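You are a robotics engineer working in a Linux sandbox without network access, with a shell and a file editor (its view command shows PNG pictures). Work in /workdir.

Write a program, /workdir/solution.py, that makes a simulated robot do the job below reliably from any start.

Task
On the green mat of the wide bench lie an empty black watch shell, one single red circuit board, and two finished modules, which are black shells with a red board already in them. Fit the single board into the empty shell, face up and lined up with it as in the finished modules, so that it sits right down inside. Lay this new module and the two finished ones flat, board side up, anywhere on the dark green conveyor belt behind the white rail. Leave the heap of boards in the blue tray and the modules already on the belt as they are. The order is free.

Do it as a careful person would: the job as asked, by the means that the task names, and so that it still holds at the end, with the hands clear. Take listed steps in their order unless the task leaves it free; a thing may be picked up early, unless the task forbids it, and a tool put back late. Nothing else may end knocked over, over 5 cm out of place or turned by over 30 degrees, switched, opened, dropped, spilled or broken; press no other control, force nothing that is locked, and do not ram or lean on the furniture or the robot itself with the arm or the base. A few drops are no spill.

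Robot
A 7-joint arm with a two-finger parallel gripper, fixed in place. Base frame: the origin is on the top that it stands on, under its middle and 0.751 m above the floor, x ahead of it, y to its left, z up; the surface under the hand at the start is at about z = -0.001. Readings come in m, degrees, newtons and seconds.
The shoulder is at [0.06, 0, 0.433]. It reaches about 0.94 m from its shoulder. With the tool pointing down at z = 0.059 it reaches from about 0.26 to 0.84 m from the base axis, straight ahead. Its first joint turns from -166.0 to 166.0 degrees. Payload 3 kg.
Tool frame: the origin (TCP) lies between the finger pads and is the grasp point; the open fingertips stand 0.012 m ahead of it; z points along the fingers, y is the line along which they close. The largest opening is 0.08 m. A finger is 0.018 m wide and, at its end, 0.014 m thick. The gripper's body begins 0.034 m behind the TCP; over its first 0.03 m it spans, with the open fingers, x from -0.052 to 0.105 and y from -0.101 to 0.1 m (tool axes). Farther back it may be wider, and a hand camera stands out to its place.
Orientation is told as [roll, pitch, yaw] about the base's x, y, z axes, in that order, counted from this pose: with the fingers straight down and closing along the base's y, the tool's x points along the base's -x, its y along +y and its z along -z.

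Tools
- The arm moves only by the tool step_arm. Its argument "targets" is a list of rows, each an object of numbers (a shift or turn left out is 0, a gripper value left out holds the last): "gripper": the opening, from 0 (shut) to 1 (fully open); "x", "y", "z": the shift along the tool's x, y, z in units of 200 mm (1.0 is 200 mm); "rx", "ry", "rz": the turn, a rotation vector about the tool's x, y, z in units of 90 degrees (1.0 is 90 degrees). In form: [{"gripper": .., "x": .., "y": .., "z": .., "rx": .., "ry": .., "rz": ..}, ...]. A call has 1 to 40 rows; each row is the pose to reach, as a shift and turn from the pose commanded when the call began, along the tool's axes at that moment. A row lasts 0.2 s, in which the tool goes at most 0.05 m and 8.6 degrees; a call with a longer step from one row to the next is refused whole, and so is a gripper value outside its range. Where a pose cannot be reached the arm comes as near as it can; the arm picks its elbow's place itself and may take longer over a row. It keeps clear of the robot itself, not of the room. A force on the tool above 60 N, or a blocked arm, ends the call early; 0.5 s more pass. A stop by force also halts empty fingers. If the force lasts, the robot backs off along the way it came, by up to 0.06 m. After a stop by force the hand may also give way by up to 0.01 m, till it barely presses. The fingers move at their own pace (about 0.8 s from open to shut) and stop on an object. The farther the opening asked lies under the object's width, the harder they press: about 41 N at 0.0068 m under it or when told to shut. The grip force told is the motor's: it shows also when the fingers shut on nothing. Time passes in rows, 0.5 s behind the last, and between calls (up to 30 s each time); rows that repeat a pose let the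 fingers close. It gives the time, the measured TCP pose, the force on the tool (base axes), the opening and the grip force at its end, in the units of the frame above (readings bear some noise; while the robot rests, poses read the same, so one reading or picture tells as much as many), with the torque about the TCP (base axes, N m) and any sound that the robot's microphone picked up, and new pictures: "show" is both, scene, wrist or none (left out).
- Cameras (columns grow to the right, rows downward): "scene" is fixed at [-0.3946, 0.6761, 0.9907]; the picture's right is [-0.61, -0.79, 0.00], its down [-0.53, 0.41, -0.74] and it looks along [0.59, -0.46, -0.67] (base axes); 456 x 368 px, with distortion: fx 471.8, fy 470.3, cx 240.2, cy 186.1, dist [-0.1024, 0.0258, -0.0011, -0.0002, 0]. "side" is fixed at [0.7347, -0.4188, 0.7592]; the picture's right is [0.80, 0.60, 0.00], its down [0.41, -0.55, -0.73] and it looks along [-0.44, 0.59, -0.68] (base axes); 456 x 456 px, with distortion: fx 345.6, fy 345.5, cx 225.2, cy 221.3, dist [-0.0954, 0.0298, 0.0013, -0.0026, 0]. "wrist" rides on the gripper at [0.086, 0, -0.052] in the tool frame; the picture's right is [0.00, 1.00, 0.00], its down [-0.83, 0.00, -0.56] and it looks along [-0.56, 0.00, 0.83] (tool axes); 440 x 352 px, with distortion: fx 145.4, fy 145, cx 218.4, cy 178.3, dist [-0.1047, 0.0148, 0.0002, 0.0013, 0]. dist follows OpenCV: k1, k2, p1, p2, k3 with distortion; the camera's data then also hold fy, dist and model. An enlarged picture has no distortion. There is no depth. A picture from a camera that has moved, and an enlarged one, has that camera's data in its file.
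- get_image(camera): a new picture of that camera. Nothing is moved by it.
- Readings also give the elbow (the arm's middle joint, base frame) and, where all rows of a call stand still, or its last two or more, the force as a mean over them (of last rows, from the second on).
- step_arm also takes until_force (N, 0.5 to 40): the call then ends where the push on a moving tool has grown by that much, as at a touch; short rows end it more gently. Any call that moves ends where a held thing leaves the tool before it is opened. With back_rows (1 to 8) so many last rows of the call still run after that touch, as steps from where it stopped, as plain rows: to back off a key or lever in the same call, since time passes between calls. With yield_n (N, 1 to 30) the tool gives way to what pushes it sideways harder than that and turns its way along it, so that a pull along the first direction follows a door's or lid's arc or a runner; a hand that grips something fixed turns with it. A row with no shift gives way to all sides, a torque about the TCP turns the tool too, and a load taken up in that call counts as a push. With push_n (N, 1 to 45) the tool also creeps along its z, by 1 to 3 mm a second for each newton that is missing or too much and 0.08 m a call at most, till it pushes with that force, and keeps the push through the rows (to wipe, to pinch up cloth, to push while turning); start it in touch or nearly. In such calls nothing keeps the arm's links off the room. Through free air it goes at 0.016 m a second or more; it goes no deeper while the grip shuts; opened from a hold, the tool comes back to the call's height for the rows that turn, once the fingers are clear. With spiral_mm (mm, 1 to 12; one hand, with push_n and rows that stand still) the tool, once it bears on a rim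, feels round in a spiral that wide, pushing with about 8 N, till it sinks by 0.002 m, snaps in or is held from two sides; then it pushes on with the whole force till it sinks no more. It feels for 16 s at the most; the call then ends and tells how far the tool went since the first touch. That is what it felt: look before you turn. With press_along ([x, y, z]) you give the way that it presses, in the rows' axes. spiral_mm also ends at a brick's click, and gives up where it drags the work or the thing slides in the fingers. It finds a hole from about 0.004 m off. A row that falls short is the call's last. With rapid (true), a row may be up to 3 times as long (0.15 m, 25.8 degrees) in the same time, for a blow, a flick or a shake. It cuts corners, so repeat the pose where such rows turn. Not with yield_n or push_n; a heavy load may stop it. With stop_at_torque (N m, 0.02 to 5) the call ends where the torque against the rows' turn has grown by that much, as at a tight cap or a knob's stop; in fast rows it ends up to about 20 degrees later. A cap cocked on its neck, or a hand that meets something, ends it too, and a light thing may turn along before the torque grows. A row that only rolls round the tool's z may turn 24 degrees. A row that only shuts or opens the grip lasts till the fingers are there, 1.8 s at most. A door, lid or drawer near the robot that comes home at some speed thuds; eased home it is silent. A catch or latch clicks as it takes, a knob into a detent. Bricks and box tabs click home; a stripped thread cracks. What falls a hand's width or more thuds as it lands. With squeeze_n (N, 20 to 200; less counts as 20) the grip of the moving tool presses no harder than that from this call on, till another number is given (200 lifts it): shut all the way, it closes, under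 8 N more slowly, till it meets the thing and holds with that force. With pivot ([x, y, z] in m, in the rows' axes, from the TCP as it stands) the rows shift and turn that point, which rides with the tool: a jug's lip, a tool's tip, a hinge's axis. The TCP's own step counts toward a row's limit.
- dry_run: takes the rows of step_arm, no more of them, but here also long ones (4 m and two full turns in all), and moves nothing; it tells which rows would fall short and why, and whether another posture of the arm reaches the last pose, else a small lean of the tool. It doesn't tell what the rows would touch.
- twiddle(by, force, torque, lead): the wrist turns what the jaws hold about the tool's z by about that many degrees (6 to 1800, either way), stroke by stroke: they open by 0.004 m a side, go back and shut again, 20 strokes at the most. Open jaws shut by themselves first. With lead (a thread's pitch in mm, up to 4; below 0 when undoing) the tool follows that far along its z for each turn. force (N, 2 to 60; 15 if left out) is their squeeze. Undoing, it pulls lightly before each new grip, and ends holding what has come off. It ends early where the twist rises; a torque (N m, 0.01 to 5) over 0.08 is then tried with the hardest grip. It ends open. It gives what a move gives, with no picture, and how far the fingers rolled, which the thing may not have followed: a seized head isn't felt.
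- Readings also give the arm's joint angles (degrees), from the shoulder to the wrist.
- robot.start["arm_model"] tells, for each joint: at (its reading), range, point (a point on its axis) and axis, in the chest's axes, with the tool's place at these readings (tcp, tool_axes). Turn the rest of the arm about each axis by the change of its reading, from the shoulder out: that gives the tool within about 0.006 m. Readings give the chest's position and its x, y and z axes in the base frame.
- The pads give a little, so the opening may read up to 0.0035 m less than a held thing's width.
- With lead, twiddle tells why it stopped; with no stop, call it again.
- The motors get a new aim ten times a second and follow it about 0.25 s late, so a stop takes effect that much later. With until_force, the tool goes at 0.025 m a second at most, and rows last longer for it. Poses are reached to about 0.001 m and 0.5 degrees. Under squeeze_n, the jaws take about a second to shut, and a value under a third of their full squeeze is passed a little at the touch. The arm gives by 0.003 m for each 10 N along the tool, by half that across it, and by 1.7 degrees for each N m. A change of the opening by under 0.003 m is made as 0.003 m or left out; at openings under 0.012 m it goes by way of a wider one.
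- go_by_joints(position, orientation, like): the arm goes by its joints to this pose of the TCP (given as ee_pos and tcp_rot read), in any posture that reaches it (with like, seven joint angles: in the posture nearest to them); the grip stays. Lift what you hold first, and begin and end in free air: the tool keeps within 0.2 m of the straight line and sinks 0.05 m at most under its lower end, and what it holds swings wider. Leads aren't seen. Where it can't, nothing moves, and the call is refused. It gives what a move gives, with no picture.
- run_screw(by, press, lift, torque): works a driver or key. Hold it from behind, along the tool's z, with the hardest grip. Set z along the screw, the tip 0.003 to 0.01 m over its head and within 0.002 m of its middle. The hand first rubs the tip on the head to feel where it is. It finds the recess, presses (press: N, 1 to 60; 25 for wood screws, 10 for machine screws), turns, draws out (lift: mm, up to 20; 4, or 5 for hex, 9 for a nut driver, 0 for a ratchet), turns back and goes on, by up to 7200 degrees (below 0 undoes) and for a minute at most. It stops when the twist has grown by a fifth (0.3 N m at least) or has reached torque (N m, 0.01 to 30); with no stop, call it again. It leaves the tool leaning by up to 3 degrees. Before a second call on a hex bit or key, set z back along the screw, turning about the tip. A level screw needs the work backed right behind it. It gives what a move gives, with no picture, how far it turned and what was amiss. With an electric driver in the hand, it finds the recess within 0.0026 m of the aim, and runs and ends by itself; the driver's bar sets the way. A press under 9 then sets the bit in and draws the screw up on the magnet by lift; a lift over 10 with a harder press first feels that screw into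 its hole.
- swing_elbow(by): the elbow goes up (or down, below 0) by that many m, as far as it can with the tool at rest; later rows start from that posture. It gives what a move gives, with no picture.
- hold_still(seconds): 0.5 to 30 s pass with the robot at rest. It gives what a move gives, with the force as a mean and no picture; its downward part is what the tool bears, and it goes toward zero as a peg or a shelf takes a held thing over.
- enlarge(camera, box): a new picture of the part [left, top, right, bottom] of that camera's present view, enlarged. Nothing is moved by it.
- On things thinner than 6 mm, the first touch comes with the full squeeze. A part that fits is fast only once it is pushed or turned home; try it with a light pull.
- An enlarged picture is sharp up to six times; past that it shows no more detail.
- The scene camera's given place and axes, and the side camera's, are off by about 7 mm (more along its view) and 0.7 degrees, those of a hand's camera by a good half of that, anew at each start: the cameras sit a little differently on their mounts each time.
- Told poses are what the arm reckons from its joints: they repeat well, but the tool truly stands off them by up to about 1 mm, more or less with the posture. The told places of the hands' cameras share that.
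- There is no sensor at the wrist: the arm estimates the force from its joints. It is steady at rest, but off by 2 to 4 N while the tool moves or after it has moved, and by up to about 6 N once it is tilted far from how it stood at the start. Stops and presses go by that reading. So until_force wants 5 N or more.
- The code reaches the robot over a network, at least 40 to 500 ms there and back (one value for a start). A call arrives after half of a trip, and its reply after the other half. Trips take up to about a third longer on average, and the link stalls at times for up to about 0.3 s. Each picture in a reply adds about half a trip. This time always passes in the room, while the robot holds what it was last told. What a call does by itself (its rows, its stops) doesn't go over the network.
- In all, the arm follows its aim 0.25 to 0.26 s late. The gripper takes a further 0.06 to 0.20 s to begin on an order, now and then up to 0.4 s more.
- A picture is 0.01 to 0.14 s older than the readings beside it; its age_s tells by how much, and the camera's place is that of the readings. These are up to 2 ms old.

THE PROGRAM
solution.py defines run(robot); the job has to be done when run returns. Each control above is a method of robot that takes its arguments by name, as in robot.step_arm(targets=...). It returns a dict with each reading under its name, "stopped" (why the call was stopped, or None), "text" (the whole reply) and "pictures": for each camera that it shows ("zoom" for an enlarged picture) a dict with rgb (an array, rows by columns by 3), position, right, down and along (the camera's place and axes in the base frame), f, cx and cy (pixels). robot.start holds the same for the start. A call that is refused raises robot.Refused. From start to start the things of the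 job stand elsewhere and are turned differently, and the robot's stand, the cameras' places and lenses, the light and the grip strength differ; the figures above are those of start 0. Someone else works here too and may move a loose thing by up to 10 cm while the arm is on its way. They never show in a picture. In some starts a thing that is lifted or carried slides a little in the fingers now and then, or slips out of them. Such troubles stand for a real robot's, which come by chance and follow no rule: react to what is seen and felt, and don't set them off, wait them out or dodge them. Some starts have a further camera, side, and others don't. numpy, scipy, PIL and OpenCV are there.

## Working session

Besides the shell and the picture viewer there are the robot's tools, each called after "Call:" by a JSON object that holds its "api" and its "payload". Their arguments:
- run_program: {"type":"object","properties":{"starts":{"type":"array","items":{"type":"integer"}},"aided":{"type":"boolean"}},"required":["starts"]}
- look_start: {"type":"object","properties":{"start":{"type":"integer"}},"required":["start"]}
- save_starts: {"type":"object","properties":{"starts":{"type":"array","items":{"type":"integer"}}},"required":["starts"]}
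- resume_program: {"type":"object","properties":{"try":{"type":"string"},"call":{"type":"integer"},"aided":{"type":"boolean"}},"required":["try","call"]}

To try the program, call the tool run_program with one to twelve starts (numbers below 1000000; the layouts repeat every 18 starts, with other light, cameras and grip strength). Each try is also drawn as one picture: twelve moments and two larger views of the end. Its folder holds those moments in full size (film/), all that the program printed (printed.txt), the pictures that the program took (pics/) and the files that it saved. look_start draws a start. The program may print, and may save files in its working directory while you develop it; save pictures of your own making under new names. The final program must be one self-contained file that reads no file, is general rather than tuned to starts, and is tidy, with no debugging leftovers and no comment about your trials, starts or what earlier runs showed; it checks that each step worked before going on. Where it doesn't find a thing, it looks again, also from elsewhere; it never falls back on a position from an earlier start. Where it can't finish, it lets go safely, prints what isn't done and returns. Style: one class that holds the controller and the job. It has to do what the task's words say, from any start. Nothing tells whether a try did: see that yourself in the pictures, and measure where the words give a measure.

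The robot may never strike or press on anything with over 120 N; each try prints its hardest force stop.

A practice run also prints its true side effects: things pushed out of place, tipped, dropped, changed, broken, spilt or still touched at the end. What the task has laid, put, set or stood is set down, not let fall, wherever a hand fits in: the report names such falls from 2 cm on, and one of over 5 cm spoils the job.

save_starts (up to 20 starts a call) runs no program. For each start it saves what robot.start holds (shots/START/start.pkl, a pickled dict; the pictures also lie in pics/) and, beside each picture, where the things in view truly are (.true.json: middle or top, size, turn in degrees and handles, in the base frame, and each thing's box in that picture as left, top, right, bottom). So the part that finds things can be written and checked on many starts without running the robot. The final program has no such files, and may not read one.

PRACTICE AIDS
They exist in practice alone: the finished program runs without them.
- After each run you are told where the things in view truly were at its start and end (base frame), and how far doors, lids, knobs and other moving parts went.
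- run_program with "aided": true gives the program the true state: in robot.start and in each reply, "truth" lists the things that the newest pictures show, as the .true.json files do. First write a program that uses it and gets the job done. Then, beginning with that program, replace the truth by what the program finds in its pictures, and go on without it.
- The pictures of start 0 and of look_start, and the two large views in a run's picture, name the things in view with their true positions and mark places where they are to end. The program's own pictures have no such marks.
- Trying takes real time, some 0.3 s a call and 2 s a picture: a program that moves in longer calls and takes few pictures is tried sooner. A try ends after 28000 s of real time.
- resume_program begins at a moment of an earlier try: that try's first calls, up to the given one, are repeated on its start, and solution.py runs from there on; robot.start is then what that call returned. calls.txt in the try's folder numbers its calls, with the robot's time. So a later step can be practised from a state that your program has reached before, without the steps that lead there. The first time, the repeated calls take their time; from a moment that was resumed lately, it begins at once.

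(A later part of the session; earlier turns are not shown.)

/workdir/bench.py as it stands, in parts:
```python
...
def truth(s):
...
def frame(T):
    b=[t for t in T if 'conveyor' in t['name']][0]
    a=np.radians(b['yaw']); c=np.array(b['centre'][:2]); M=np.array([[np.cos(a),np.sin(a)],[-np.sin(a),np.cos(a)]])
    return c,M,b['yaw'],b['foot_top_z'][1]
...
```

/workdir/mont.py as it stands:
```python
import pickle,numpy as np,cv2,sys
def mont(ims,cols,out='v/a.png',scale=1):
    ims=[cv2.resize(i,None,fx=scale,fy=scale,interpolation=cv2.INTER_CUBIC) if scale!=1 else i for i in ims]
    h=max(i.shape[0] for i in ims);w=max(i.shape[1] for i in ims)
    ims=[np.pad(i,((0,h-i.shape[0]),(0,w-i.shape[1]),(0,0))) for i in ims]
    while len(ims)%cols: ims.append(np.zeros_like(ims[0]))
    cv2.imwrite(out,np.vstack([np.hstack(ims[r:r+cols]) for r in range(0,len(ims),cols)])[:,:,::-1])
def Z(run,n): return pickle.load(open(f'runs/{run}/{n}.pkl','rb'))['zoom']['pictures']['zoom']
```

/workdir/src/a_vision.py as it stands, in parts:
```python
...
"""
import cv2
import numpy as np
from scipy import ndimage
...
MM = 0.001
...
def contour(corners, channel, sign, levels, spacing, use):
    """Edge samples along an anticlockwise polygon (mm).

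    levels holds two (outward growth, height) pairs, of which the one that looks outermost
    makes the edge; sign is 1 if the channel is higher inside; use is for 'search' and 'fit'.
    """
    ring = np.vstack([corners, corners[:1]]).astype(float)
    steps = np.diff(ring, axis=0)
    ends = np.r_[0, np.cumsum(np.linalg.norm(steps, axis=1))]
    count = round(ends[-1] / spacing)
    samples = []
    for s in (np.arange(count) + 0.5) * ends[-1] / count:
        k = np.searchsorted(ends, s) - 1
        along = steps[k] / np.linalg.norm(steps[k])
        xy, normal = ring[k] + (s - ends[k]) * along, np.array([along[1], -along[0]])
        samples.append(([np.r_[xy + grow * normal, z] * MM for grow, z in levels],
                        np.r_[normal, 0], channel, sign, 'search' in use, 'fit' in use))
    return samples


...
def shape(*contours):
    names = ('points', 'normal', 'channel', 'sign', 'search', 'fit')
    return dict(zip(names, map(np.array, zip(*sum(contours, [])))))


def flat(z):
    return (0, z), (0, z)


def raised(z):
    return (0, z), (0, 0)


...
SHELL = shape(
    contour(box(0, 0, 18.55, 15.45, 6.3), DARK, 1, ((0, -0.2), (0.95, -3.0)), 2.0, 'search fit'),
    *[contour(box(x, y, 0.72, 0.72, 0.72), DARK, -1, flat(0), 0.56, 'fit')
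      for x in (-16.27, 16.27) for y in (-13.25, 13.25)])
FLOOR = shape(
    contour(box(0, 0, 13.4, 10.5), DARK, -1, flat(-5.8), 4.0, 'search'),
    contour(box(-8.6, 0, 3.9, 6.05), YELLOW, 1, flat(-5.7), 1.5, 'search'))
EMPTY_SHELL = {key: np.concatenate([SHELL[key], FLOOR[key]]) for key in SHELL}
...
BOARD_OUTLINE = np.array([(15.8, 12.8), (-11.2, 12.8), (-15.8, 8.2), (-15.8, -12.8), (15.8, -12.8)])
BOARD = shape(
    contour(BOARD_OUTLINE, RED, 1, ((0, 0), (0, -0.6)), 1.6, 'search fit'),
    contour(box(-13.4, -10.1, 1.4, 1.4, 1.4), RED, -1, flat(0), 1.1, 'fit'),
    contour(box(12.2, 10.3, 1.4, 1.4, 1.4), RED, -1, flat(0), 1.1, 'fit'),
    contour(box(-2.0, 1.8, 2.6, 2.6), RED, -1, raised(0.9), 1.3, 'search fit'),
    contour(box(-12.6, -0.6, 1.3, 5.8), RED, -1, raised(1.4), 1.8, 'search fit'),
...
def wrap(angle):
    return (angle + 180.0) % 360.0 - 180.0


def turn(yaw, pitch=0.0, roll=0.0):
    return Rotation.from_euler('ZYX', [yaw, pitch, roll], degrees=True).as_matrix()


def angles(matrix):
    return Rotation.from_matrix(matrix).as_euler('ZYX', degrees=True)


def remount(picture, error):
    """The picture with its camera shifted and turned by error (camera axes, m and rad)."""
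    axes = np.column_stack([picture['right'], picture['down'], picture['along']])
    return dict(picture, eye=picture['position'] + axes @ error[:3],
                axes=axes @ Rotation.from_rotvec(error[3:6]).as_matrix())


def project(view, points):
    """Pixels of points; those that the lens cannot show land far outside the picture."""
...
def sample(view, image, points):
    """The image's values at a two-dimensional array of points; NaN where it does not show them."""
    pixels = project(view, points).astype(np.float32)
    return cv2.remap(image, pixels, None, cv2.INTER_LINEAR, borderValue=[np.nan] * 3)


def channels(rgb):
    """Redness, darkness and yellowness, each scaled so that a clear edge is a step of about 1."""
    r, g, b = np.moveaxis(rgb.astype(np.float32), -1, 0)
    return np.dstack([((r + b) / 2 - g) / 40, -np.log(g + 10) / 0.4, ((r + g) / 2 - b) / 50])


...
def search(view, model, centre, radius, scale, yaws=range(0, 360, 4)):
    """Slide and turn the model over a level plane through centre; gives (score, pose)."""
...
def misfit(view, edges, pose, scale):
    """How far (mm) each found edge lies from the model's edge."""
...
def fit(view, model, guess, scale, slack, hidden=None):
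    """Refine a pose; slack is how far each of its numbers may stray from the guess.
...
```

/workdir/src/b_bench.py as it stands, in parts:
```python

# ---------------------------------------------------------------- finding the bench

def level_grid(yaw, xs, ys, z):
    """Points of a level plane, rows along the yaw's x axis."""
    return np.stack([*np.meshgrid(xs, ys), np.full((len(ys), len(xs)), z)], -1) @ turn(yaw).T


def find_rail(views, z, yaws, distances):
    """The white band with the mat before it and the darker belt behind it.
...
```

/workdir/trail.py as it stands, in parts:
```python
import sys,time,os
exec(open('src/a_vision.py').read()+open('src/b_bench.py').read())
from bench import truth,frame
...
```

```bash
cd /workdir && python - <<'EOF'
s=open('src/a_vision.py').read()
s=s.replace('import cv2\n','from types import SimpleNamespace\n\nimport cv2\n',1)
s=s.replace('''def remount(''','''def compose(frame, pose):
    """A pose given in a frame, told in the base frame."""
    axes = turn(*frame[3:])
    return np.r_[frame[:3] + axes @ pose[:3], angles(axes @ turn(*pose[3:]))]


def relative(frame, pose):
    """A pose given in the base frame, told in a frame."""
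    axes = turn(*frame[3:])
    return np.r_[(pose[:3] - frame[:3]) @ axes, angles(axes.T @ turn(*pose[3:]))]


def level(xy, z, yaw):
    return np.r_[xy[:2], z, yaw, 0.0, 0.0]


def apart(a, b):
    """Distance in plan."""
    return np.linalg.norm(a[..., :2] - b[..., :2], axis=-1)


def remount(''',1)
s=s.replace("levels holds two (outward growth, height) pairs","levels holds three (outward growth, height) pairs")
s=s.replace("    return (0, z), (0, z)\n","    return (0, z), (0, z), (0, z)\n").replace("    return (0, z), (0, 0)\n","    return (0, z), (0, 0), (0, 0)\n")
s=s.replace("((0, -0.2), (0.95, -3.0)), 2.0, 'search fit')","((0, -0.2), (0.95, -3.0), (0.95, -6.5)),\n            2.0, 'search fit')").replace("((0, 0), (0, -0.6)),","((0, 0), (0, -0.6), (0, -0.6)),")
open('src/a_vision.py','w').write(s)

s=open('src/b_bench.py').read()
s+='''

def disc(radius):
    return cv2.getStructuringElement(cv2.MORPH_ELLIPSE, (2 * round(radius / CELL) + 1,) * 2)


def bulk(mask, radius, area):
    """Those patches of a map that are wide enough for a disc and larger than an area."""
    wide = cv2.morphologyEx(mask.astype(np.uint8), cv2.MORPH_OPEN, disc(radius))
    _, labels, stats, _ = cv2.connectedComponentsWithStats(wide)
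    return (labels > 0) & (stats[labels, cv2.CC_STAT_AREA] * CELL ** 2 > area)


def distance_from(mask):
    return ndimage.distance_transform_edt(~mask) * CELL


def look_up(chart, points):
    """A map's values at points."""
    i, j = np.moveaxis(np.round((points[..., :2] - TICKS[0]) / CELL).astype(int), -1, 0)
    return chart[np.clip(j, 0, len(TICKS) - 1), np.clip(i, 0, len(TICKS) - 1)]


def covered_ground(view, grid, depth):
    """Maps of where the view shows something on the mat, rail or belt, and of all that it shows."""
    plan = sample(view, view['scenery'], grid)
    seen = np.isfinite(plan[..., 0])
    red, green, _ = np.moveaxis(cv2.GaussianBlur(np.log(np.nan_to_num(plan) + 15), (3, 3), 0.7), -1, 0)
    smooth = cv2.morphologyEx(green, cv2.MORPH_GRADIENT, disc(0.008)) < 0.22
    mat = bulk(seen & smooth & (green - red > 0.06) & (depth < 0), 0.016, 0.03)
    reddish = cv2.dilate((red - green > 0.3).astype(np.uint8), disc(0.008)) > 0
    covered = ((depth < -RAIL_BAND) & ~mat) | ((depth > RAIL_BAND) & (green - red < 0.25)) | reddish
    return covered & seen, seen


# ---------------------------------------------------------------- the arm's links

def arm_frames(model, joints):
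    """Each joint's point and axis, and the tool's place and axes, in the chest's frame."""
    spin, shift, points, axes = np.eye(3), np.zeros(3), [], []
    for point, axis, change in zip(model['point'], model['axis'], np.radians(joints - model['at'])):
        points.append(spin @ point + shift)
        axes.append(spin @ axis)
        swing = cv2.Rodrigues(axes[-1] * change)[0]
        spin, shift = swing @ spin, swing @ (shift - points[-1]) + points[-1]
    return points, axes, spin @ model['tcp'] + shift, spin @ np.transpose(model['tool_axes'])


def solve_joints(model, joints, place, axes, roll):
    """Joint angles near the given ones for a tool pose, the forearm rolled as near roll as it can."""
    def errors(q):
        _, _, tool, tool_axes = arm_frames(model, q)
        return np.r_[(tool - place) / MM, 200 * (tool_axes - axes).ravel(), 0.02 * (q[4] - roll)]

    low, high = np.transpose(model['range']) + [[6], [-6]]
    result = least_squares(errors, np.clip(joints, low + 1, high - 1), bounds=(low, high), max_nfev=60)
    return result.x if np.abs(result.fun[:-1]).max() < 2 else None


def forearm_balls(model, joints):
    """Centres and radii of balls that cover the wrist (the first two) and the forearm."""
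    points, axes, _, _ = arm_frames(model, joints)
    up, aside, radius = np.transpose([(0, -0.01, 0.055), (0, 0.08, 0.055), (0.1, 0.08, 0.035),
                                      (0.14, 0.075, 0.035), (0.18, 0.07, 0.035),
                                      (0.21, 0, 0.06), (0.27, 0, 0.06)])
    return points[5] - np.outer(up, axes[4]) + np.outer(aside, axes[5]), radius
'''
s=s.replace('''# ---------------------------------------------------------------- finding the bench
''','''# ---------------------------------------------------------------- finding the bench

CELL = 0.004                                # the maps' grid, square about the base
TICKS = np.arange(-1.0, 1.0, CELL)
RAIL_BAND = 0.034                           # the rail and its blurred edges, to either side

''')
open('src/b_bench.py','w').write(s)
EOF
cat > src/c_job.py <<'EOF'


# ---------------------------------------------------------------- the job

TOOL_DOWN = np.diag([-1.0, 1.0, -1.0])      # the tool's axes at zero yaw, pitch and roll
TIPS = 0.0127                               # the fingertips stand this far below the TCP
HAND = np.array([(0, 0.07, 0.035), (0, -0.07, 0.035), (-0.075, 0, 0.04), (0.01, 0, 0.045)])
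CLEAR_ROWS = 205                            # rows of the wrist picture above the fingers
RIM, SEAT, LOOSE = 0.0093, -0.0042, 0.0016  # rim over mat, seated board over rim, loose over mat
LIFT = 0.026                                # carries a part clear of other parts and the rail
OVERHEAD = 0.40                             # TCP height that clears all that stands on the mat
SHELF = 0.37                                # the underside of the shelf over the belt
RISE_DEPTH, TURN_DEPTH, LAY_DEPTH = -0.19, -0.11, 0.07    # distances behind the rail's middle
REACH = 0.755                               # from the first joint's axis, with the tool down
BATTERY_GRIP = np.array([0.0325, 0.0014, -0.0005, 7.3, 0, 0])    # the battery's underside
MODULE_GRIP = np.array([0.0095, 0, -RIM, 0, 0, 0])               # clear of the motor
MODULES = 3


class WatchJob:
    """Drives the arm, keeps what is known of the bench, and does the job.

    A step that finds something amiss raises RuntimeError; the job then looks at the mat afresh.
    """

    def __init__(self, robot):
        self.robot = robot
        self.model = robot.start['arm_model']
        self.chest = np.array(robot.start['chest position'])
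        self.shoulder = self.chest + self.model['point'][0]
        self.tool = np.zeros(6)             # the measured pose; its yaw counts on past half a turn
        self.read(robot.start)
        self.first_tool = self.tool
        self.mount, self.scale, self.calibrated = np.zeros(6), 1.0, False
        self.mat = 0.0                      # height, set by touch
        self.rail = None                    # yaw and distance
        self.middle = None                  # of the work
        self.room = None                    # map of the distance from tall things
        self.gap = None                     # map of the distance from things on the belt
        self.held = None                    # the held board's pose in the hand
        self.source = None                  # where the hand took it
        self.shell = None                   # the empty shell's last pose, till its board is home
        self.laid = 0

    # ------------------------------------------------------------ moving

    def read(self, reply):
        roll, pitch, yaw = reply['tcp_rot']
        self.tool = np.r_[reply['ee_pos'], self.tool[3] + wrap(yaw - self.tool[3]), pitch, roll]
        self.joints = np.array(reply['joint angles'], float)
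        self.opening = reply['opening']
        return reply

    def step(self, poses, **options):
        """Pass through poses; tells whether the arm got through without a stop."""
        axes, rows = turn(*self.tool[3:]) @ TOOL_DOWN, []
        for pose in poses:
            spin = Rotation.from_matrix(axes.T @ turn(*pose[3:]) @ TOOL_DOWN).as_rotvec(degrees=True)
            values = np.r_[(pose[:3] - self.tool[:3]) @ axes / 0.2, spin / 90]
            rows.append(dict(zip(('x', 'y', 'z', 'rx', 'ry', 'rz'), map(float, values))))
        return not self.read(self.robot.step_arm(targets=rows, **options))['stopped']

    def line(self, goal, **options):
        """Go straight to a pose, easing in and out."""
        way = goal - self.tool
        pace = 0.04 if self.held is None else 0.025
        count = int(max(np.linalg.norm(way[:3]) / pace, np.linalg.norm(way[3:]) / 7.5)) + 1
        shares = np.cumsum(np.r_[0.5, np.ones(count - 1), 0.5]) / count
        poses = self.tool + np.outer(shares, way)
        for k in range(0, len(poses), 20):
            if not self.step(poses[k:k + 20], **options):
                raise RuntimeError('a move was stopped')

    def nearby(self, pose):
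        """The pose, with its yaw counted from the tool's."""
        return np.r_[pose[:3], self.tool[3] + wrap(pose[3] - self.tool[3]), pose[4:]]

    def settle(self, goal, tolerance=0.0006):
        """Go to a pose close by, and correct for the joints' friction."""
        goal = self.nearby(goal)
        for _ in range(4):
            error = goal - self.tool
            if np.linalg.norm(error[:3]) < tolerance and np.abs(error[3:]).max() < 0.5:
                return
            self.line(goal)

    def rise(self):
        """Go straight up or down to the height of travel."""
        self.settle(np.r_[self.tool[:2], self.mat + TIPS + LIFT, self.tool[3:]], 0.002)

    def feel_down(self, z):
        """Sink towards a height; tells whether something was touched on the way."""
        heights = np.linspace(self.tool[2], z, min(40, int((self.tool[2] - z) / 0.002) + 2))[1:]
        return not self.step([np.r_[self.tool[:2], h, self.tool[3:]] for h in heights], until_force=5)

    def jaws(self, width):
        self.read(self.robot.step_arm(targets=[{'gripper': min(width / 0.08, 1.0)}] * 2, squeeze_n=35))

    def bearing(self, point):
        x, y = point[:2] - self.shoulder[:2]
        return np.degrees(np.arctan2(y, x))

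    def on_bench(self, along, depth):
        """The point so far along the rail and behind it."""
        return turn(self.rail[0])[:2, :2] @ [along, self.rail[1] + depth]

    def along(self, points):
        return points[..., :2] @ turn(self.rail[0])[:2, 0]

    def depth(self, points):
        return points[..., :2] @ turn(self.rail[0])[:2, 1] - self.rail[1]

    def grid(self):
        return level_grid(0, TICKS, TICKS, self.mat)

    def open_spot(self, near, depth=TURN_DEPTH):
        """The nearest place where the hand and wrist have room to turn."""
        grid = self.grid()
        radius = apart(grid, self.shoulder)
        lack = np.max([0.18 - self.room, self.depth(grid) - depth, 0.36 - radius, radius - 0.68], axis=0)
        cost = apart(grid, near) + 5 * np.maximum(lack, 0)
        return grid.reshape(-1, 3)[cost.argmin(), :2]

    def leeway(self, pose):
        """How far the hand at a pose stays from tall things and from the ends of its reach."""
        centres = pose[:2] + HAND[:, :2] @ turn(pose[3])[:2, :2].T
        radius = apart(pose, self.shoulder)
        return min((look_up(self.room, centres) - HAND[:, 2]).min(),
                   3 * (REACH + 0.01 - radius), radius - 0.2, 0.03)

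    def easiest(self, poses):
        """Of poses that serve alike, the one with the most leeway and the least twist."""
        return max(poses, key=lambda p: self.leeway(p) - 2e-5 * abs(wrap(p[3] - self.bearing(p) - 30)))

    def pose_elbow(self, goal):
        """Swing the elbow so that the wrist and forearm will clear the furniture at the goal."""
        def posture(pose, roll):
            return solve_joints(self.model, self.joints, pose[:3] - self.chest,
                                turn(*pose[3:]) @ TOOL_DOWN, roll)

        def clearance(roll):
            joints = posture(goal, roll)
            if joints is None:
                return -1.0
            centres, radii = forearm_balls(self.model, joints)
            centres = centres + self.chest
            before, below = -0.01 - self.depth(centres), self.mat + SHELF - centres[:, 2]
            shelf = np.where(np.minimum(before, below) > 0, np.hypot(before, below),
                             np.maximum(before, below))
            return min((shelf - radii).min(), (look_up(self.room, centres) - radii)[:2].min(), 0.04)

        now = self.joints[4]
        if clearance(now) > 0.035:
            return
        roll = max(range(-60, 61, 15), key=lambda r: clearance(r) - 1e-4 * abs(r))
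        here = self.tool
        for share in np.linspace(0, 1, round(abs(roll - now) / 25) + 1)[1:]:
            joints = posture(here, now + share * (roll - now))
            if joints is not None:
                self.read(self.robot.go_by_joints(
                    position=here[:3].tolist(), orientation=wrap(here[:2:-1]).tolist(),
                    like=joints.tolist()))

    def travel(self, goal):
        """Cross the mat at the height of travel; large turns are made where there is room."""
        self.rise()
        z = self.mat + TIPS + LIFT
        centre = self.bearing(goal) + 50
        goal = np.r_[goal[:3], centre + wrap(goal[3] - centre), goal[4:]]
        if abs(self.nearby(goal)[3] - centre) < 185:
            goal = self.nearby(goal)
        if apart(goal, self.tool) > 0.07 or abs(goal[3] - self.tool[3]) > 25:
            self.creep(level(self.open_spot(self.tool), z, self.tool[3]))
            self.creep(level(self.open_spot(goal), z, goal[3]))
            self.pose_elbow(goal)
        self.creep(goal)

    def creep(self, goal):
        """Go straight to a pose; slowly and by feel if the way is tight."""
        if np.abs((goal - self.tool) / [MM, MM, MM, 0.5, 0.5, 0.5]).max() > 3:
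            tight = min(map(self.leeway, np.linspace(self.tool, goal, 12))) < 0.01
            self.line(goal, **({'until_force': 12} if tight else {}))

    # ------------------------------------------------------------ looking

    def wide_view(self, camera, picture):
        view = remount(picture, self.mount if camera == 'wrist' else np.zeros(6))
        view['scenery'] = picture['rgb'].astype(np.float32)
        if camera == 'wrist':
            view['scenery'][CLEAR_ROWS:] = np.nan
        view['channels'] = channels(view['scenery'])
        return view

    def look(self, camera='wrist'):
        return self.wide_view(camera, self.robot.get_image(camera=camera)['pictures'][camera])

    def zoom(self, centre, radius):
        """An enlarged wrist view of a level disc."""
        first = remount(self.robot.start['pictures']['wrist'], self.mount)
        ring = centre[:3] + radius * np.array([turn(a)[:, 0] for a in range(0, 360, 30)])
        in_hand = (ring - self.tool[:3]) @ turn(*self.tool[3:])
        pixels = project(first, self.first_tool[:3] + in_hand @ turn(*self.first_tool[3:]).T)
        size = np.array(first['rgb'].shape[1::-1])
        low, high = np.clip([pixels.min(axis=0), pixels.max(axis=0)], 0, size)
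        half = size * max(((high - low) / size).max(), 1 / 6) / 2
        middle = np.clip((low + high) / 2, half, size - half)
        reply = self.robot.enlarge(camera='wrist', box=[int(x) for x in np.r_[middle - half, middle + half]])
        view = remount(reply['pictures']['zoom'], self.mount)
        view['channels'] = channels(view['rgb'])
        return view

    def identify(self, spot, radius):
        """The loose board, empty shell or module within radius of a spot, or None."""
        centre = np.r_[spot[:2], self.mat + RIM * self.scale]
        view = self.zoom(centre, radius + 0.025)
        as_shell, shell = search(view, EMPTY_SHELL, centre, radius, self.scale)
        as_board, board = search(view, BOARD, centre - [0, 0, 0.006], radius, self.scale)
        if as_shell > max(0.42, 2.2 * as_board):
            return SimpleNamespace(kind='shell', pose=shell, view=view)
        if as_board < 0.25:
            return None
        framed = search(view, SHELL, board[:3] - [0, 0, SEAT], 0.003, self.scale, [board[3]])[0]
        return SimpleNamespace(kind='module' if framed > 0.43 else 'board', pose=board, view=view)

    def measure(self, spot):
        """Identify the part at a spot close under the camera and fit its pose, or give None."""
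        part = self.identify(spot, 0.018)
        if part is None:
            return None
        model, tilt = (SHELL, 0.5) if part.kind == 'shell' else (BOARD, 4)
        part.pose, agree, part.edges = fit(part.view, model, part.pose, self.scale,
                                           [0.004, 0.004, 0.004, 6, tilt, tilt])
        return part if agree > 0.55 else None

    def viewpoint(self, pose, yaw, beyond=0.033):
        """A pose of the hand that has a part between the camera and the fingers."""
        return level(pose[:2] + beyond * turn(yaw)[:2, 0], self.mat + TIPS + LIFT, yaw)

    def visit(self, part):
        """Go to a part and measure it, from other sides too if need be."""
        turns = (BATTERY_GRIP[3],) if part.kind == 'board' else (0, 180)
        first = self.easiest([self.viewpoint(part.pose, part.pose[3] + a) for a in turns])
        others = [self.viewpoint(part.pose, first[3] + a, 0.05) for a in (24, -24)]
        for pose in [first] + [p for p in others if self.leeway(p) > 0]:
            self.travel(pose)
            seen = self.measure(part.pose)
            if seen is not None:
                return seen
        raise RuntimeError(f'the {part.kind} is not where it was')

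    def calibrate(self, part):
        """Find how the wrist camera sits, and the parts' scale, from views round one part."""
        part = self.visit(part)
        sightings, yaw = [part], self.tool[3]
        way = np.sign(self.bearing(self.tool) + 45 - yaw)
        for angle, beyond in ((0, 0.075), (55, 0.045), (110, 0.033), (-55, 0.045), (-110, 0.033)):
            pose = self.viewpoint(part.pose, yaw + way * angle, beyond)
            if len(sightings) < 4 and self.leeway(pose) > 0:
                self.travel(pose)
                seen = self.measure(part.pose)
                if seen is not None:
                    sightings.append(seen)
        if len(sightings) < 3:
            raise RuntimeError('too few views to calibrate the camera')
        for seen in sightings:
            good = np.abs(misfit(seen.view, seen.edges, seen.pose, self.scale)) < 0.3
            seen.edges = {key: seen.edges[key][good] for key in ('points', 'tangents', 'pixels')}
        height = {'board': LOOSE, 'shell': RIM, 'module': RIM + SEAT}[part.kind]
        guess = np.r_[np.zeros(6), 1.0, level(part.pose, self.mat + height, part.pose[3])]
        slack = np.r_[[0.004] * 3, [0.006] * 3, 0.02, 0.01, 0.01, 0.0003, 5, 2, 2]

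        def errors(x):
            mount, (scale,), pose = np.split(guess + slack * x, [6, 7])
            return np.concatenate([misfit(remount(s.view, mount), s.edges, pose, scale)
                                   for s in sightings])

        x = least_squares(lambda x: np.r_[errors(x), x], np.zeros(len(guess)), method='lm').x
        if errors(x).std() > 0.4:
            raise RuntimeError(f'the views of the {part.kind} do not agree')
        self.mount, (self.scale,), _ = np.split(guess + slack * x, [6, 7])
        self.calibrated = True

    def find_bench(self):
        """Find the rail, and bring the hand out from beside the shelf and up."""
        views = [self.wide_view(*item) for item in self.robot.start['pictures'].items()]
        for twist in (-40, 80, 0):
            *self.rail, length = find_rail(views, self.mat, np.arange(-180, 180, 1.5),
                                           np.arange(0.2, 1.2, 0.006))
            if length > 0.2:
                break
            self.line(self.tool + [0, 0, 0, twist, 0, 0], until_force=10)
            views += [self.look(), self.look('scene')]
        else:
            raise RuntimeError('the rail is not to be seen')
        scene = self.robot.start['pictures']['scene']
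        aim = np.array(scene['position']) - np.array(scene['along']) * scene['position'][2] / scene['along'][2]
        self.middle = aim[:2]
        if self.depth(self.tool) > RISE_DEPTH:
            self.line(np.r_[self.on_bench(self.along(self.tool), RISE_DEPTH), self.tool[2:]])
        self.line(np.r_[self.tool[:2], OVERHEAD, self.tool[3:]])

    def chart(self, views):
        """From overhead views, refine the rail and map tall things and what is on the belt."""
        yaw, distance = self.rail
        self.rail = find_rail(views, self.mat, yaw + np.arange(-4, 4.1, 0.4),
                              distance + np.arange(-0.12, 0.12, 0.003))[:2]
        grid = self.grid()
        depth, votes = self.depth(grid), 0
        for view in views:
            covered, seen = covered_ground(view, grid, depth)
            votes = votes + 2 * covered - seen
        blocked = (votes >= 0) & (np.abs(depth) > RAIL_BAND)
        # What stands upright at the rail hides a strip right across the belt.
        upright = bulk((blocked & (depth > 0)) | (depth > 0.14), 0.008, 0.1) & (depth < 0.09)
        self.room = distance_from(bulk(blocked & (depth < 0), 0.034, 0.014) | upright)
        self.gap = distance_from(bulk(blocked & (depth > 0) & (depth < 0.115), 0.008, 0))

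    def scan(self, view, parts, tried):
        """Add to parts what an overhead view shows lying loose on the mat or by the rail."""
        grid = self.grid()
        covered, seen = covered_ground(view, grid, self.depth(grid))
        covered &= (self.room > 0) & (self.gap > 0.02) & (self.depth(grid) < 0.11)
        covered &= apart(grid, self.shoulder) < REACH + 0.05
        for _ in range(10):
            for spot in tried + [part.pose for part in parts]:
                covered &= apart(grid, spot) > 0.032
            width = distance_from(~covered)
            if width.max() < 0.012 or self.all_found(parts):
                return
            spot = grid.reshape(-1, 3)[(width - 0.03 * apart(grid, self.middle) - (width < 0.012)).argmax()]
            part = self.identify(spot, 0.03)
            tried = tried + [spot]
            if (part is not None and look_up(self.room, part.pose) > 0 and look_up(self.gap, part.pose) > 0.015
                    and all(apart(part.pose, other.pose) > 0.022 for other in parts)):
                parts.append(part)

    def all_found(self, parts):
        kinds = [part.kind for part in parts]
        return (kinds.count('board') == kinds.count('shell') and self.laid < MODULES
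                and self.laid + kinds.count('module') + kinds.count('board') >= MODULES)

    def overhead(self, shift, twist):
        """A wrist view from high over the middle of the work."""
        if self.tool[2] < OVERHEAD - 0.05:
            self.travel(level(self.open_spot(self.middle, RISE_DEPTH), self.tool[2], self.tool[3]))
            self.line(level(self.tool, OVERHEAD, self.bearing(self.tool)))
        spot = self.on_bench(self.along(self.middle) + shift, RISE_DEPTH - 0.02)
        self.line(level(spot, OVERHEAD, self.bearing(spot) + twist))
        return self.look()

    def survey(self):
        """Find the parts that are not yet on the belt."""
        parts = []
        if self.room is None:
            view = self.overhead(0, 0)
            self.chart([view])
            self.scan(view, parts, [])
            if parts:
                self.middle = np.mean([part.pose[:2] for part in parts], axis=0)
            views = [self.overhead(0, twist) for twist in (-90, 100, 0)]
            self.chart(views)
            parts = [p for p in parts if look_up(self.room, p.pose) > 0 and self.depth(p.pose) < 0]
            for view in views:
                self.scan(view, parts, [])
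        for shift, twist in ((0, 0), (0, -80), (0, 90), (0.15, 40), (-0.15, -40)):
            if self.all_found(parts):
                break
            self.scan(self.overhead(shift, twist), parts, [])
            if self.laid >= MODULES:
                break
        if self.shell is not None and {'board'} == {p.kind for p in parts} - {'module'}:
            parts.append(SimpleNamespace(kind='shell', pose=self.shell))    # under the board
        return parts

    def come_down(self, parts):
        """From overhead to the height of travel; the first time, feel for the mat."""
        spots = [self.open_spot(self.middle + 0.08 * turn(a)[:2, 0], RISE_DEPTH) for a in range(0, 360, 30)]
        spot = max(spots, key=lambda s: min(apart(s, part.pose) for part in parts))
        self.jaws(0.034)
        self.line(level(spot, OVERHEAD, self.bearing(spot)))
        self.line(level(spot, self.mat + TIPS + LIFT + 0.01, self.tool[3]))
        if not self.calibrated:
            if not self.feel_down(self.mat + TIPS - 0.03):
                raise RuntimeError('the mat was not felt')
            self.mat = self.tool[2] - TIPS
        self.rise()

    # ------------------------------------------------------------ handling

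    def take(self, part):
        """Grip the loose board by its battery, or a module by its shell, and lift it."""
        loose = part.kind == 'board'
        offset, width = (BATTERY_GRIP, 0.016) if loose else (MODULE_GRIP - [0, 0, SEAT, 0, 0, 0], 0.033)
        grip = compose(part.pose, np.r_[offset[:3] * self.scale, offset[3:]])
        if not loose and abs(wrap(grip[3] - self.tool[3])) > 90:
            grip[3] += 180
        self.jaws(width * self.scale + 0.014)
        self.travel(level(grip, self.mat + TIPS + LIFT, grip[3]))
        self.settle(level(grip, grip[2] + TIPS + 0.014, grip[3]))
        again = self.board_at(part.pose)
        if again is None or apart(again, part.pose) > 0.003:
            raise RuntimeError(f'the {part.kind} has moved')
        touched = self.feel_down(grip[2] + TIPS - 0.005)
        if touched and self.tool[2] - TIPS > grip[2] + 0.003:
            raise RuntimeError(f'something is in the way beside the {part.kind}')
        bottom = self.tool[2] if touched else -1.0
        self.settle(level(grip, max(bottom + 0.0007, grip[2] + TIPS - 0.001), grip[3]))
        self.jaws(0.0)
        if abs(self.opening - width * self.scale) > 0.004:
            raise RuntimeError(f'the fingers missed the {part.kind}')
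        self.held, self.source = relative(self.tool, part.pose), self.tool
        self.rise()
        self.check_hold()

    def board_at(self, pose, view=None):
        """The exact pose of a board that ought to be about at a pose, or None."""
        view = view or self.zoom(pose, 0.036)
        rough = search(view, BOARD, pose[:3], 0.012, self.scale, pose[3] + np.arange(-28, 29, 4))[1]
        slack = [0.004, 0.004, 0.004, 6, 8, 4]
        fits = [fit(view, BOARD, guess, self.scale, slack) for guess in (pose, np.r_[rough[:4], pose[4:]])]
        found, agree, _ = max(fits, key=lambda result: result[1])
        return found if agree > 0.55 else None

    def check_hold(self, view=None):
        """See that the part is still between the fingers, and how it sits there now."""
        pose = self.board_at(compose(self.tool, self.held), view) if self.opening > 0.008 else None
        if pose is None:
            raise RuntimeError('the part is not in the hand as it should be')
        self.held = relative(self.tool, pose)
        return pose

    def carrying(self, pose):
        """The tool's pose that brings the held board to a pose."""
        tool = compose(pose, relative(self.held, np.zeros(6)))
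        if np.abs(tool[4:]).max() > 14:
            raise RuntimeError('the part hangs askew in the fingers')
        return tool

    def set_down(self):
        """Lower what is held till it stands, let go and rise."""
        if not self.feel_down(self.mat + TIPS - 0.012):
            raise RuntimeError('nothing was felt under the part')
        self.release()

    def release(self):
        self.jaws(self.opening + 0.01)
        self.held = None
        self.rise()

    def let_go(self):
        """After trouble: put a part that is still held back where it was, and free the hand."""
        if self.held is not None and self.opening > 0.008:
            try:
                self.travel(level(self.source, self.mat + TIPS + LIFT, self.source[3]))
            except (RuntimeError, self.robot.Refused) as trouble:
                print(f'Setting the part down here: {trouble}.')
            self.feel_down(self.mat + TIPS - 0.012)
        if self.tool[2] < self.mat + 0.1:
            self.release()

    # ------------------------------------------------------------ the steps

    def find_shell(self):
        """With the board in the hand, go beside the empty shell and measure it."""
        for attempt in range(4):
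            above = level(self.shell, self.mat + LIFT, self.shell[3])
            poses = [self.carrying(compose(above, np.array([x, y, 0, 0, 0, 0])))
                     for x, y in ((0.045, 0), (0.01, 0.045), (0.01, -0.052))]
            poses.sort(key=lambda p: max(self.depth(p), 0) - self.leeway(p))
            self.travel(poses[attempt % 2])
            self.check_hold()
            part = self.measure(self.shell)
            if part is not None and part.kind == 'shell':
                self.shell = level(part.pose, part.pose[2], part.pose[3])
                return
            self.look_around()
        raise RuntimeError('the empty shell cannot be measured')

    def look_around(self):
        """Search the mat round the shell's last place, turning the hand over it."""
        for twist in (None, 0, 90, 180, -90):
            if twist is not None:
                pose = level(self.shell, self.mat + TIPS + LIFT, self.bearing(self.shell) + twist)
                if self.leeway(pose) < 0:
                    continue
                self.travel(pose)
            centre = np.r_[self.shell[:2], self.mat + RIM * self.scale]
            score, pose = search(self.look(), FLOOR, centre, 0.13, self.scale, range(0, 360, 6))
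            part = self.identify(pose, 0.015) if score > 0.4 else None
            if part is not None and part.kind == 'shell':
                self.shell = part.pose
                return
        raise RuntimeError('the empty shell is not where it was')

    def shell_under(self, view, board, guess):
        """The pose of the shell that a board partly hides, or None."""
        corners = np.c_[BOARD_OUTLINE * MM * self.scale, np.zeros(len(BOARD_OUTLINE))]
        hidden = project(view, board[:3] + corners @ turn(*board[3:]).T).astype(np.float32)
        rough = search(view, SHELL, guess[:3], 0.006, self.scale, guess[3] + np.arange(-12, 13, 3))[1]
        slack = [0.003, 0.003, 0.0005, 5, 0.3, 0.3]
        fits = [fit(view, SHELL, start, self.scale, slack, hidden) for start in (guess, rough)]
        pose, agree, _ = max(fits, key=lambda result: result[1])
        return pose if agree > 0.6 else None

    def line_up(self):
        """Bring the held board just over the shell's opening, by what the camera shows of both."""
        for height in (0.008, 0.003, 0.003, 0.003, 0.003):
            target = level(self.shell, self.shell[2] + height, self.shell[3])
            self.settle(self.carrying(target), 0.0003)
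            view = self.zoom(self.shell, 0.034)
            board = self.check_hold(view)
            shell = self.shell_under(view, board, self.shell)
            if shell is None:
                return False
            self.shell = level(shell, shell[2], shell[3])
            off = relative(self.shell, board)
            if height < 0.005 and np.abs(off[:2]).max() < 0.0004 and abs(off[3]) < 1:
                break
        return True

    def insert(self):
        """Lower the held board into the shell, and let go of it there."""
        for _ in range(3):
            self.find_shell()
            self.travel(self.carrying(level(self.shell, self.mat + LIFT, self.shell[3])))
            for _ in range(3):
                if not self.line_up():
                    break
                self.feel_down(self.tool[2] - 0.012)
                if self.check_hold()[2] < self.shell[2] - 0.0015:
                    self.release()
                    return
                self.line(self.tool + [0, 0, 0.007, 0, 0, 0])
        raise RuntimeError('the board does not go into the shell')

    def seating(self, module):
        """The pose of a module's board, told from its shell."""
        guess = level(module.pose, module.pose[2] - SEAT * self.scale, module.pose[3])
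        shell = self.shell_under(module.view, module.pose, guess)
        if shell is None:
            raise RuntimeError('the shell round the board cannot be measured')
        return relative(shell, module.pose), shell

    def press(self, module):
        """Push the board home with the shut fingertips."""
        off, shell = self.seating(module)
        self.jaws(0.0)
        pose = self.easiest([self.viewpoint(shell, shell[3] + a, 0) for a in (90, -90)])
        self.travel(self.viewpoint(shell, pose[3], 0.02))
        board = self.board_at(module.pose)
        if board is None or apart(board, module.pose) > 0.003:
            raise RuntimeError('the new module has moved')
        self.settle(pose)
        self.settle(level(pose, shell[2] + TIPS + 0.003, pose[3]), 0.0004)
        if not self.feel_down(shell[2] + TIPS - 0.008):
            raise RuntimeError('the board was not felt')
        for force in (20, 32, 45):
            self.step([self.tool] * 8, push_n=force)
        self.rise()
        self.jaws(0.047)

    def belt_place(self):
        """A free place on the belt for the held module's board, straight across the rail."""
        yaw = self.rail[0] + 90 + 180 * round(self.held[3] / 180)
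        depth = LAY_DEPTH + (0.018 if abs(self.held[3]) > 90 else 0)
        places = [level(self.on_bench(self.along(self.middle) + shift, depth), self.mat + LIFT, yaw)
                  for shift in np.arange(-0.3, 0.3, 0.005)]
        return max(places, key=lambda p: 3 * min(look_up(self.gap, p), 0.045)
                   + self.leeway(self.carrying(p)) - 0.03 * apart(p, self.middle))

    def on_belt(self, module):
        """Whether a module lies flat behind the rail, with its battery and motor."""
        ends = np.array([(-20, -17, 0), (-20, 17, 0), (-6, 28, 0), (20, 17, 0), (20, -17, 0), (43, 3, 0)])
        depths = self.depth(module.pose[:3] + ends * MM * self.scale @ turn(module.pose[3]).T)
        return depths.min() > 0.03 and np.abs(module.pose[4:]).max() < 8

    def deliver(self, module):
        """See that a module's board is home, and lay the module on the belt."""
        module = self.visit(module)
        if module.kind != 'module':
            raise RuntimeError('the board is not in its shell')
        if self.shell is not None and apart(self.shell, module.pose) < 0.02:
            self.press(module)
            module = self.visit(module)
            self.shell = None
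        self.seating(module)
        if not self.on_belt(module):
            self.take(module)
            place = self.belt_place()
            self.travel(self.carrying(place))
            self.check_hold()
            self.settle(self.carrying(place), 0.002)
            self.set_down()
            module = self.measure(place)
            if module is None or module.kind != 'module' or not self.on_belt(module):
                raise RuntimeError('the module is not seen lying flat on the belt')
        self.gap = np.minimum(self.gap, np.maximum(apart(self.grid(), module.pose) - 0.028, 0))
        self.laid += 1

    def work(self, parts):
        """Do all that can be done with the parts found."""
        first = {part.kind: part for part in reversed(parts)}
        modules = [part for part in parts if part.kind == 'module']
        self.come_down(parts)
        if not self.calibrated:
            self.calibrate(min(parts, key=lambda p: apart(p.pose, self.open_spot(p.pose))
                               + 0.03 * (p.kind != 'board')))
        if 'board' in first and 'shell' in first:
            self.shell = first['shell'].pose
            self.take(self.visit(first['board']))
            self.insert()
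            self.deliver(SimpleNamespace(kind='module', pose=self.shell))
        for module in sorted(modules, key=lambda part: -self.depth(part.pose)):
            self.deliver(module)

    def run(self):
        try:
            self.find_bench()
            for _ in range(8):
                try:
                    parts = self.survey()
                    if not parts:
                        break
                    self.work(parts)
                except (RuntimeError, self.robot.Refused) as trouble:
                    print(f'Looking again: {trouble}.')
                    self.let_go()
        except (RuntimeError, self.robot.Refused) as trouble:
            print(f'Stopping: {trouble}.')
        print(f'{self.laid} of {MODULES} modules lie on the belt.')


def run(robot):
    WatchJob(robot).run()
EOF
cat > src/z_dev.py <<'EOF'


# ================================================================ development hooks
import pickle as _pk, time as _time, traceback as _tb
_LOG = []
_CTX = []


def _slim(x):
    if isinstance(x, SimpleNamespace):
        return dict(kind=x.kind, pose=np.array(x.pose))
    if isinstance(x, dict):
        return {'pic': x['id']} if 'id' in x else '{}'
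    if isinstance(x, (list, tuple)):
        return [_slim(y) for y in x[:12]]
    if isinstance(x, np.ndarray) and x.size > 40:
        return 'array'
    return x


class _Proxy:
    def __init__(self, robot):
        self._r = robot; self.start = robot.start; self.Refused = robot.Refused; self.n = 0

    def __getattr__(self, name):
        def call(**kw):
            self.n += 1
            try:
                reply = getattr(self._r, name)(**kw)
            except self.Refused as e:
                _LOG.append(dict(t='refused', n=self.n, name=name, kw=kw, text=str(e), ctx=list(_CTX)))
                raise
            for p in reply.get('pictures', {}).values():
                p['id'] = self.n
            keep = dict(reply)
            keep['pictures'] = {k: dict(p, rgb=cv2.imencode('.jpg', p['rgb'][:, :, ::-1], [cv2.IMWRITE_JPEG_QUALITY, 98, cv2.IMWRITE_JPEG_SAMPLING_FACTOR, cv2.IMWRITE_JPEG_SAMPLING_FACTOR_444])[1]) for k, p in reply.get('pictures', {}).items()}
            _LOG.append(dict(t='call', n=self.n, name=name, kw=kw, reply=keep, ctx=list(_CTX), wall=_time.time()))
            if self.n > 900:
                raise KeyboardInterrupt
            return reply
        return call


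def _trace(owner, name, job=None):
    inner = owner[name] if isinstance(owner, dict) else getattr(owner, name)

    def outer(*a, **k):
        _CTX.append(name)
        out = 'raised'
        try:
            out = inner(*a, **k)
            return out
        except RuntimeError as e:
            out = 'raised ' + str(e)
            raise
        finally:
            _CTX.pop()
            args = [next((n for n in ('BOARD', 'SHELL', 'EMPTY_SHELL', 'FLOOR') if x is globals()[n]), None) or _slim(x) for x in a]
            _LOG.append(dict(t='fn', name=name, args=args, out=_slim(out), ctx=list(_CTX),
                             state=dict(mount=job.mount, scale=job.scale, mat=job.mat, rail=job.rail, held=job.held, tool=job.tool, shell=job.shell)))
    if isinstance(owner, dict):
        owner[name] = outer
    else:
        setattr(owner, name, outer)


def run(robot):
    t0, c0 = _time.time(), _time.process_time()
    job = WatchJob(_Proxy(robot))
    skip = 'read nearby bearing on_bench along depth grid open_spot leeway easiest wide_view viewpoint all_found carrying run step line creep settle'.split()
    for name in vars(WatchJob):
        if not name.startswith('_') and name not in skip:
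            _trace(job, name, job)
    for name in ('search', 'fit'):
        _trace(globals(), name, job)
    try:
        job.run()
    except BaseException:
        print(_tb.format_exc())
    print('wall %.0f cpu %.0f' % (_time.time() - t0, _time.process_time() - c0))
    _pk.dump(dict(log=_LOG, start=robot.start, room=None if job.room is None else job.room.astype(np.float16),
                  gap=None if job.gap is None else job.gap.astype(np.float16)), open('log.pkl', 'wb'))
EOF
cat > build.sh <<'EOF'
#!/bin/sh
cd /workdir
cat src/a_vision.py src/b_bench.py src/c_job.py > clean.py
if [ "$1" = final ]; then cp clean.py solution.py; else cat clean.py src/z_dev.py $1 > solution.py; fi
python -c "import solution"
EOF
chmod +x build.sh; ./build.sh; cat > t_chart.py <<'EOF'
import pickle,time
from clean import *
from mont import mont
from bench import truth,frame
ims=[]
for s in range(9):
    D=pickle.load(open(f'runs/007_start{s}/survey.pkl','rb'))
    j=WatchJob(SimpleNamespace(start=D['start'])); j.rail=D['rail'][:2]
    views=[j.wide_view('wrist',f['pictures']['wrist']) for f,z in D['views']]
    t=time.time(); j.chart(views); c,M,yaw,z=frame(truth(s))
    j.middle=c+M.T@[0,-.42]; spots=[]
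    j.identify=lambda spot,r: spots.append(spot)
    j.scan(views[0],[],[])
    print(s,'rail err %.1f %.4f'%(wrap(j.rail[0]-yaw),j.depth(c)-0.2),'%.1fs'%(time.time()-t),[tuple(np.round(M@(p[:2]-c),2).tolist()) for p in spots])
    g=level_grid(yaw,(M@c)[0]+np.arange(-.55,.55,.003),(M@c)[1]+np.arange(0,-.9,-.003),0)
    im=np.nan_to_num(np.nanmean([sample(v,v['scenery'],g) for v in views],0)).astype(np.uint8)
    r=look_up(j.room,g); im[r==0,0]=200; im[np.abs(r-.18)<.003]=255; im[look_up(j.gap,g)==0,2]=255
    for p in spots: im[apart(g,p)<.006]=(255,255,0)
    ims.append(im)
mont(ims,5)
j.read(dict(D['start'])); t=time.time(); print(solve_joints(j.model,j.joints,np.array([.6,.2,.04])-j.chest,turn(20)@TOOL_DOWN,-45),time.time()-t)
EOF
python t_chart.py 2>&1 | grep -v -i warn
```

```text
  im=np.nan_to_num(np.nanmean([sample(v,v['scenery'],g) for v in views],0)).astype(np.uint8)
0 rail err 0.1 0.0027 0.6s [(-0.1, -0.42), (0.09, -0.63), (-0.1, -0.29), (0.05, -0.4), (-0.4, -0.21), (-0.28, -0.47), (-0.21, -0.59), (-0.45, -0.22), (0.58, -0.56)]
1 rail err 0.9 0.0029 0.6s [(0.1, -0.62), (-0.09, -0.42), (0.05, -0.4), (-0.04, -0.3), (-0.4, -0.22), (-0.27, -0.48), (-0.44, -0.23), (0.64, -0.48), (0.56, -0.55)]
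2 rail err -0.9 0.0013 0.3s [(0.11, -0.62), (-0.11, -0.28), (-0.1, -0.4), (0.06, -0.39)]
3 rail err -0.3 0.0028 0.3s [(0.11, -0.62), (-0.1, -0.27), (-0.09, -0.41), (0.05, -0.39)]
4 rail err 0.8 -0.0035 0.6s [(-0.1, -0.4), (0.09, -0.62), (-0.1, -0.29), (0.05, -0.39), (-0.18, -0.57), (-0.44, -0.2), (0.13, -0.6), (-0.39, -0.22), (-0.5, -0.22)]
5 rail err -1.3 -0.0054 0.3s [(0.09, -0.63), (-0.1, -0.4), (0.06, -0.4), (-0.1, -0.25), (-0.06, -0.42)]
6 rail err -0.5 -0.0094 0.4s [(0.1, -0.63), (-0.11, -0.26), (-0.11, -0.4), (0.06, -0.39), (-0.06, -0.41), (0.14, -0.61), (0.09, -0.67)]
7 rail err 0.2 0.0011 0.5s [(0.1, -0.63), (-0.11, -0.41), (0.05, -0.4), (-0.11, -0.3), (-0.07, -0.42), (0.14, -0.62), (0.09, -0.67), (-0.31, -0.49)]
8 rail err -0.5 0.0025 0.6s [(-0.1, -0.42), (0.08, -0.63), (0.05, -0.39), (-0.08, -0.28), (-0.44, -0.2), (-0.28, -0.47), (0.12, -0.62), (-0.39, -0.22), (0.57, -0.55)]
[ -5.50092433  51.92517248  22.33036256 111.25242116 -43.87470402
  25.5647156   29.65319581] 0.05286049842834473
```

View /workdir/v/a.png

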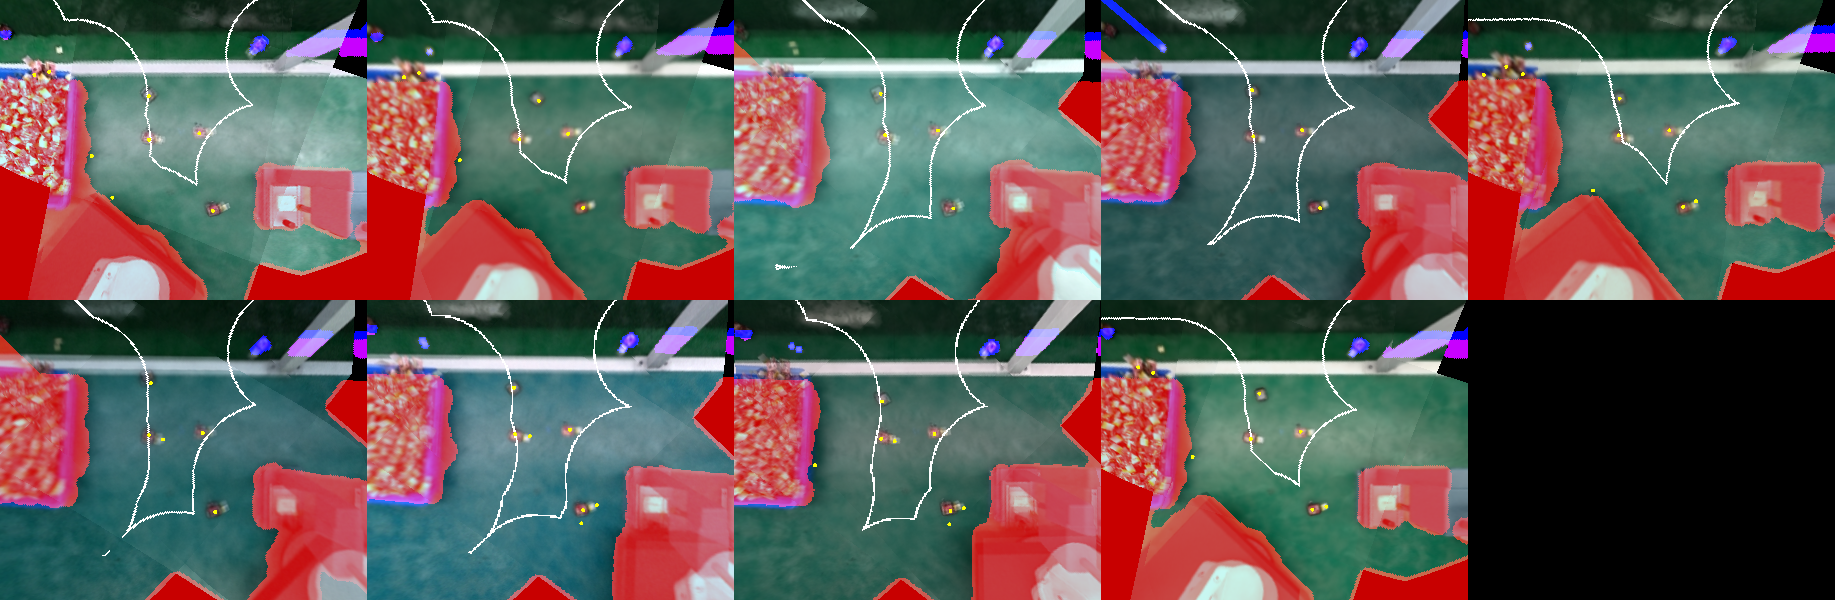

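```bash
cd /workdir && cat > ed.py <<'EOF'
def sub(path,*pairs):
    s=open(path).read()
    for a,b in zip(pairs[::2],pairs[1::2]):
        assert s.count(a)==1,(s.count(a),a)
        s=s.replace(a,b)
    open(path,'w').write(s)
J='src/c_job.py';V='src/a_vision.py';B='src/b_bench.py'
EOF
python - <<'EOF'
from ed import *
sub(J,'''        depth, votes = self.depth(grid), 0
''','''        depth, votes = self.depth(grid), 0
''',
'''        blocked = (votes >= 0) & (np.abs(depth) > RAIL_BAND)
''','''        blocked = votes >= 0
''',
'''upright = bulk((blocked & (depth > 0)) | (depth > 0.14), 0.008, 0.1) & (depth < 0.09)
        self.room = distance_from(bulk(blocked & (depth < 0), 0.034, 0.014) | upright)
        self.gap = distance_from(bulk(blocked & (depth > 0) & (depth < 0.115), 0.008, 0))''',
'''upright = bulk((blocked & (depth > RAIL_BAND)) | (depth > 0.14), 0.008, 0.1)
        self.room = distance_from((bulk(blocked, 0.034, 0.014) | upright) & (depth < 0.09))
        self.gap = distance_from(bulk(blocked & (depth > RAIL_BAND) & (depth < 0.115), 0.008, 0))''',
"covered &= (self.room > 0) &","covered &= (self.room > 0.012) &",
"look_up(self.room, part.pose) > 0 and look_up(self.gap","look_up(self.room, part.pose) > 0.012 and look_up(self.gap")
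EOF
./build.sh; python t_chart.py 2>&1 | grep rail
```

```text
0 rail err 0.1 0.0027 0.4s [(-0.1, -0.42), (0.09, -0.63), (-0.1, -0.29), (0.05, -0.4), (-0.43, -0.2)]
1 rail err 0.9 0.0029 0.4s [(0.1, -0.62), (-0.09, -0.42), (0.05, -0.4), (-0.04, -0.3), (-0.41, -0.21), (0.64, -0.48)]
2 rail err -0.9 0.0013 0.3s [(0.11, -0.62), (-0.11, -0.28), (-0.1, -0.4), (0.06, -0.39)]
3 rail err -0.3 0.0028 0.3s [(0.11, -0.62), (-0.1, -0.27), (-0.09, -0.41), (0.05, -0.39)]
4 rail err 0.8 -0.0035 0.4s [(-0.1, -0.4), (0.09, -0.62), (-0.1, -0.29), (0.05, -0.39), (-0.42, -0.19), (0.13, -0.6)]
5 rail err -1.3 -0.0054 0.3s [(0.09, -0.63), (-0.1, -0.4), (0.06, -0.4), (-0.1, -0.25), (-0.06, -0.42)]
6 rail err -0.5 -0.0094 0.4s [(0.1, -0.63), (-0.11, -0.26), (-0.11, -0.4), (0.06, -0.39), (-0.06, -0.41), (0.14, -0.61), (0.09, -0.67)]
7 rail err 0.2 0.0011 0.4s [(0.1, -0.63), (-0.11, -0.41), (0.05, -0.4), (-0.11, -0.3), (-0.07, -0.42), (0.14, -0.62), (0.09, -0.67)]
8 rail err -0.5 0.0025 0.4s [(-0.1, -0.42), (0.08, -0.63), (0.05, -0.39), (-0.08, -0.28), (0.12, -0.62), (-0.44, -0.19), (-0.39, -0.19)]
```

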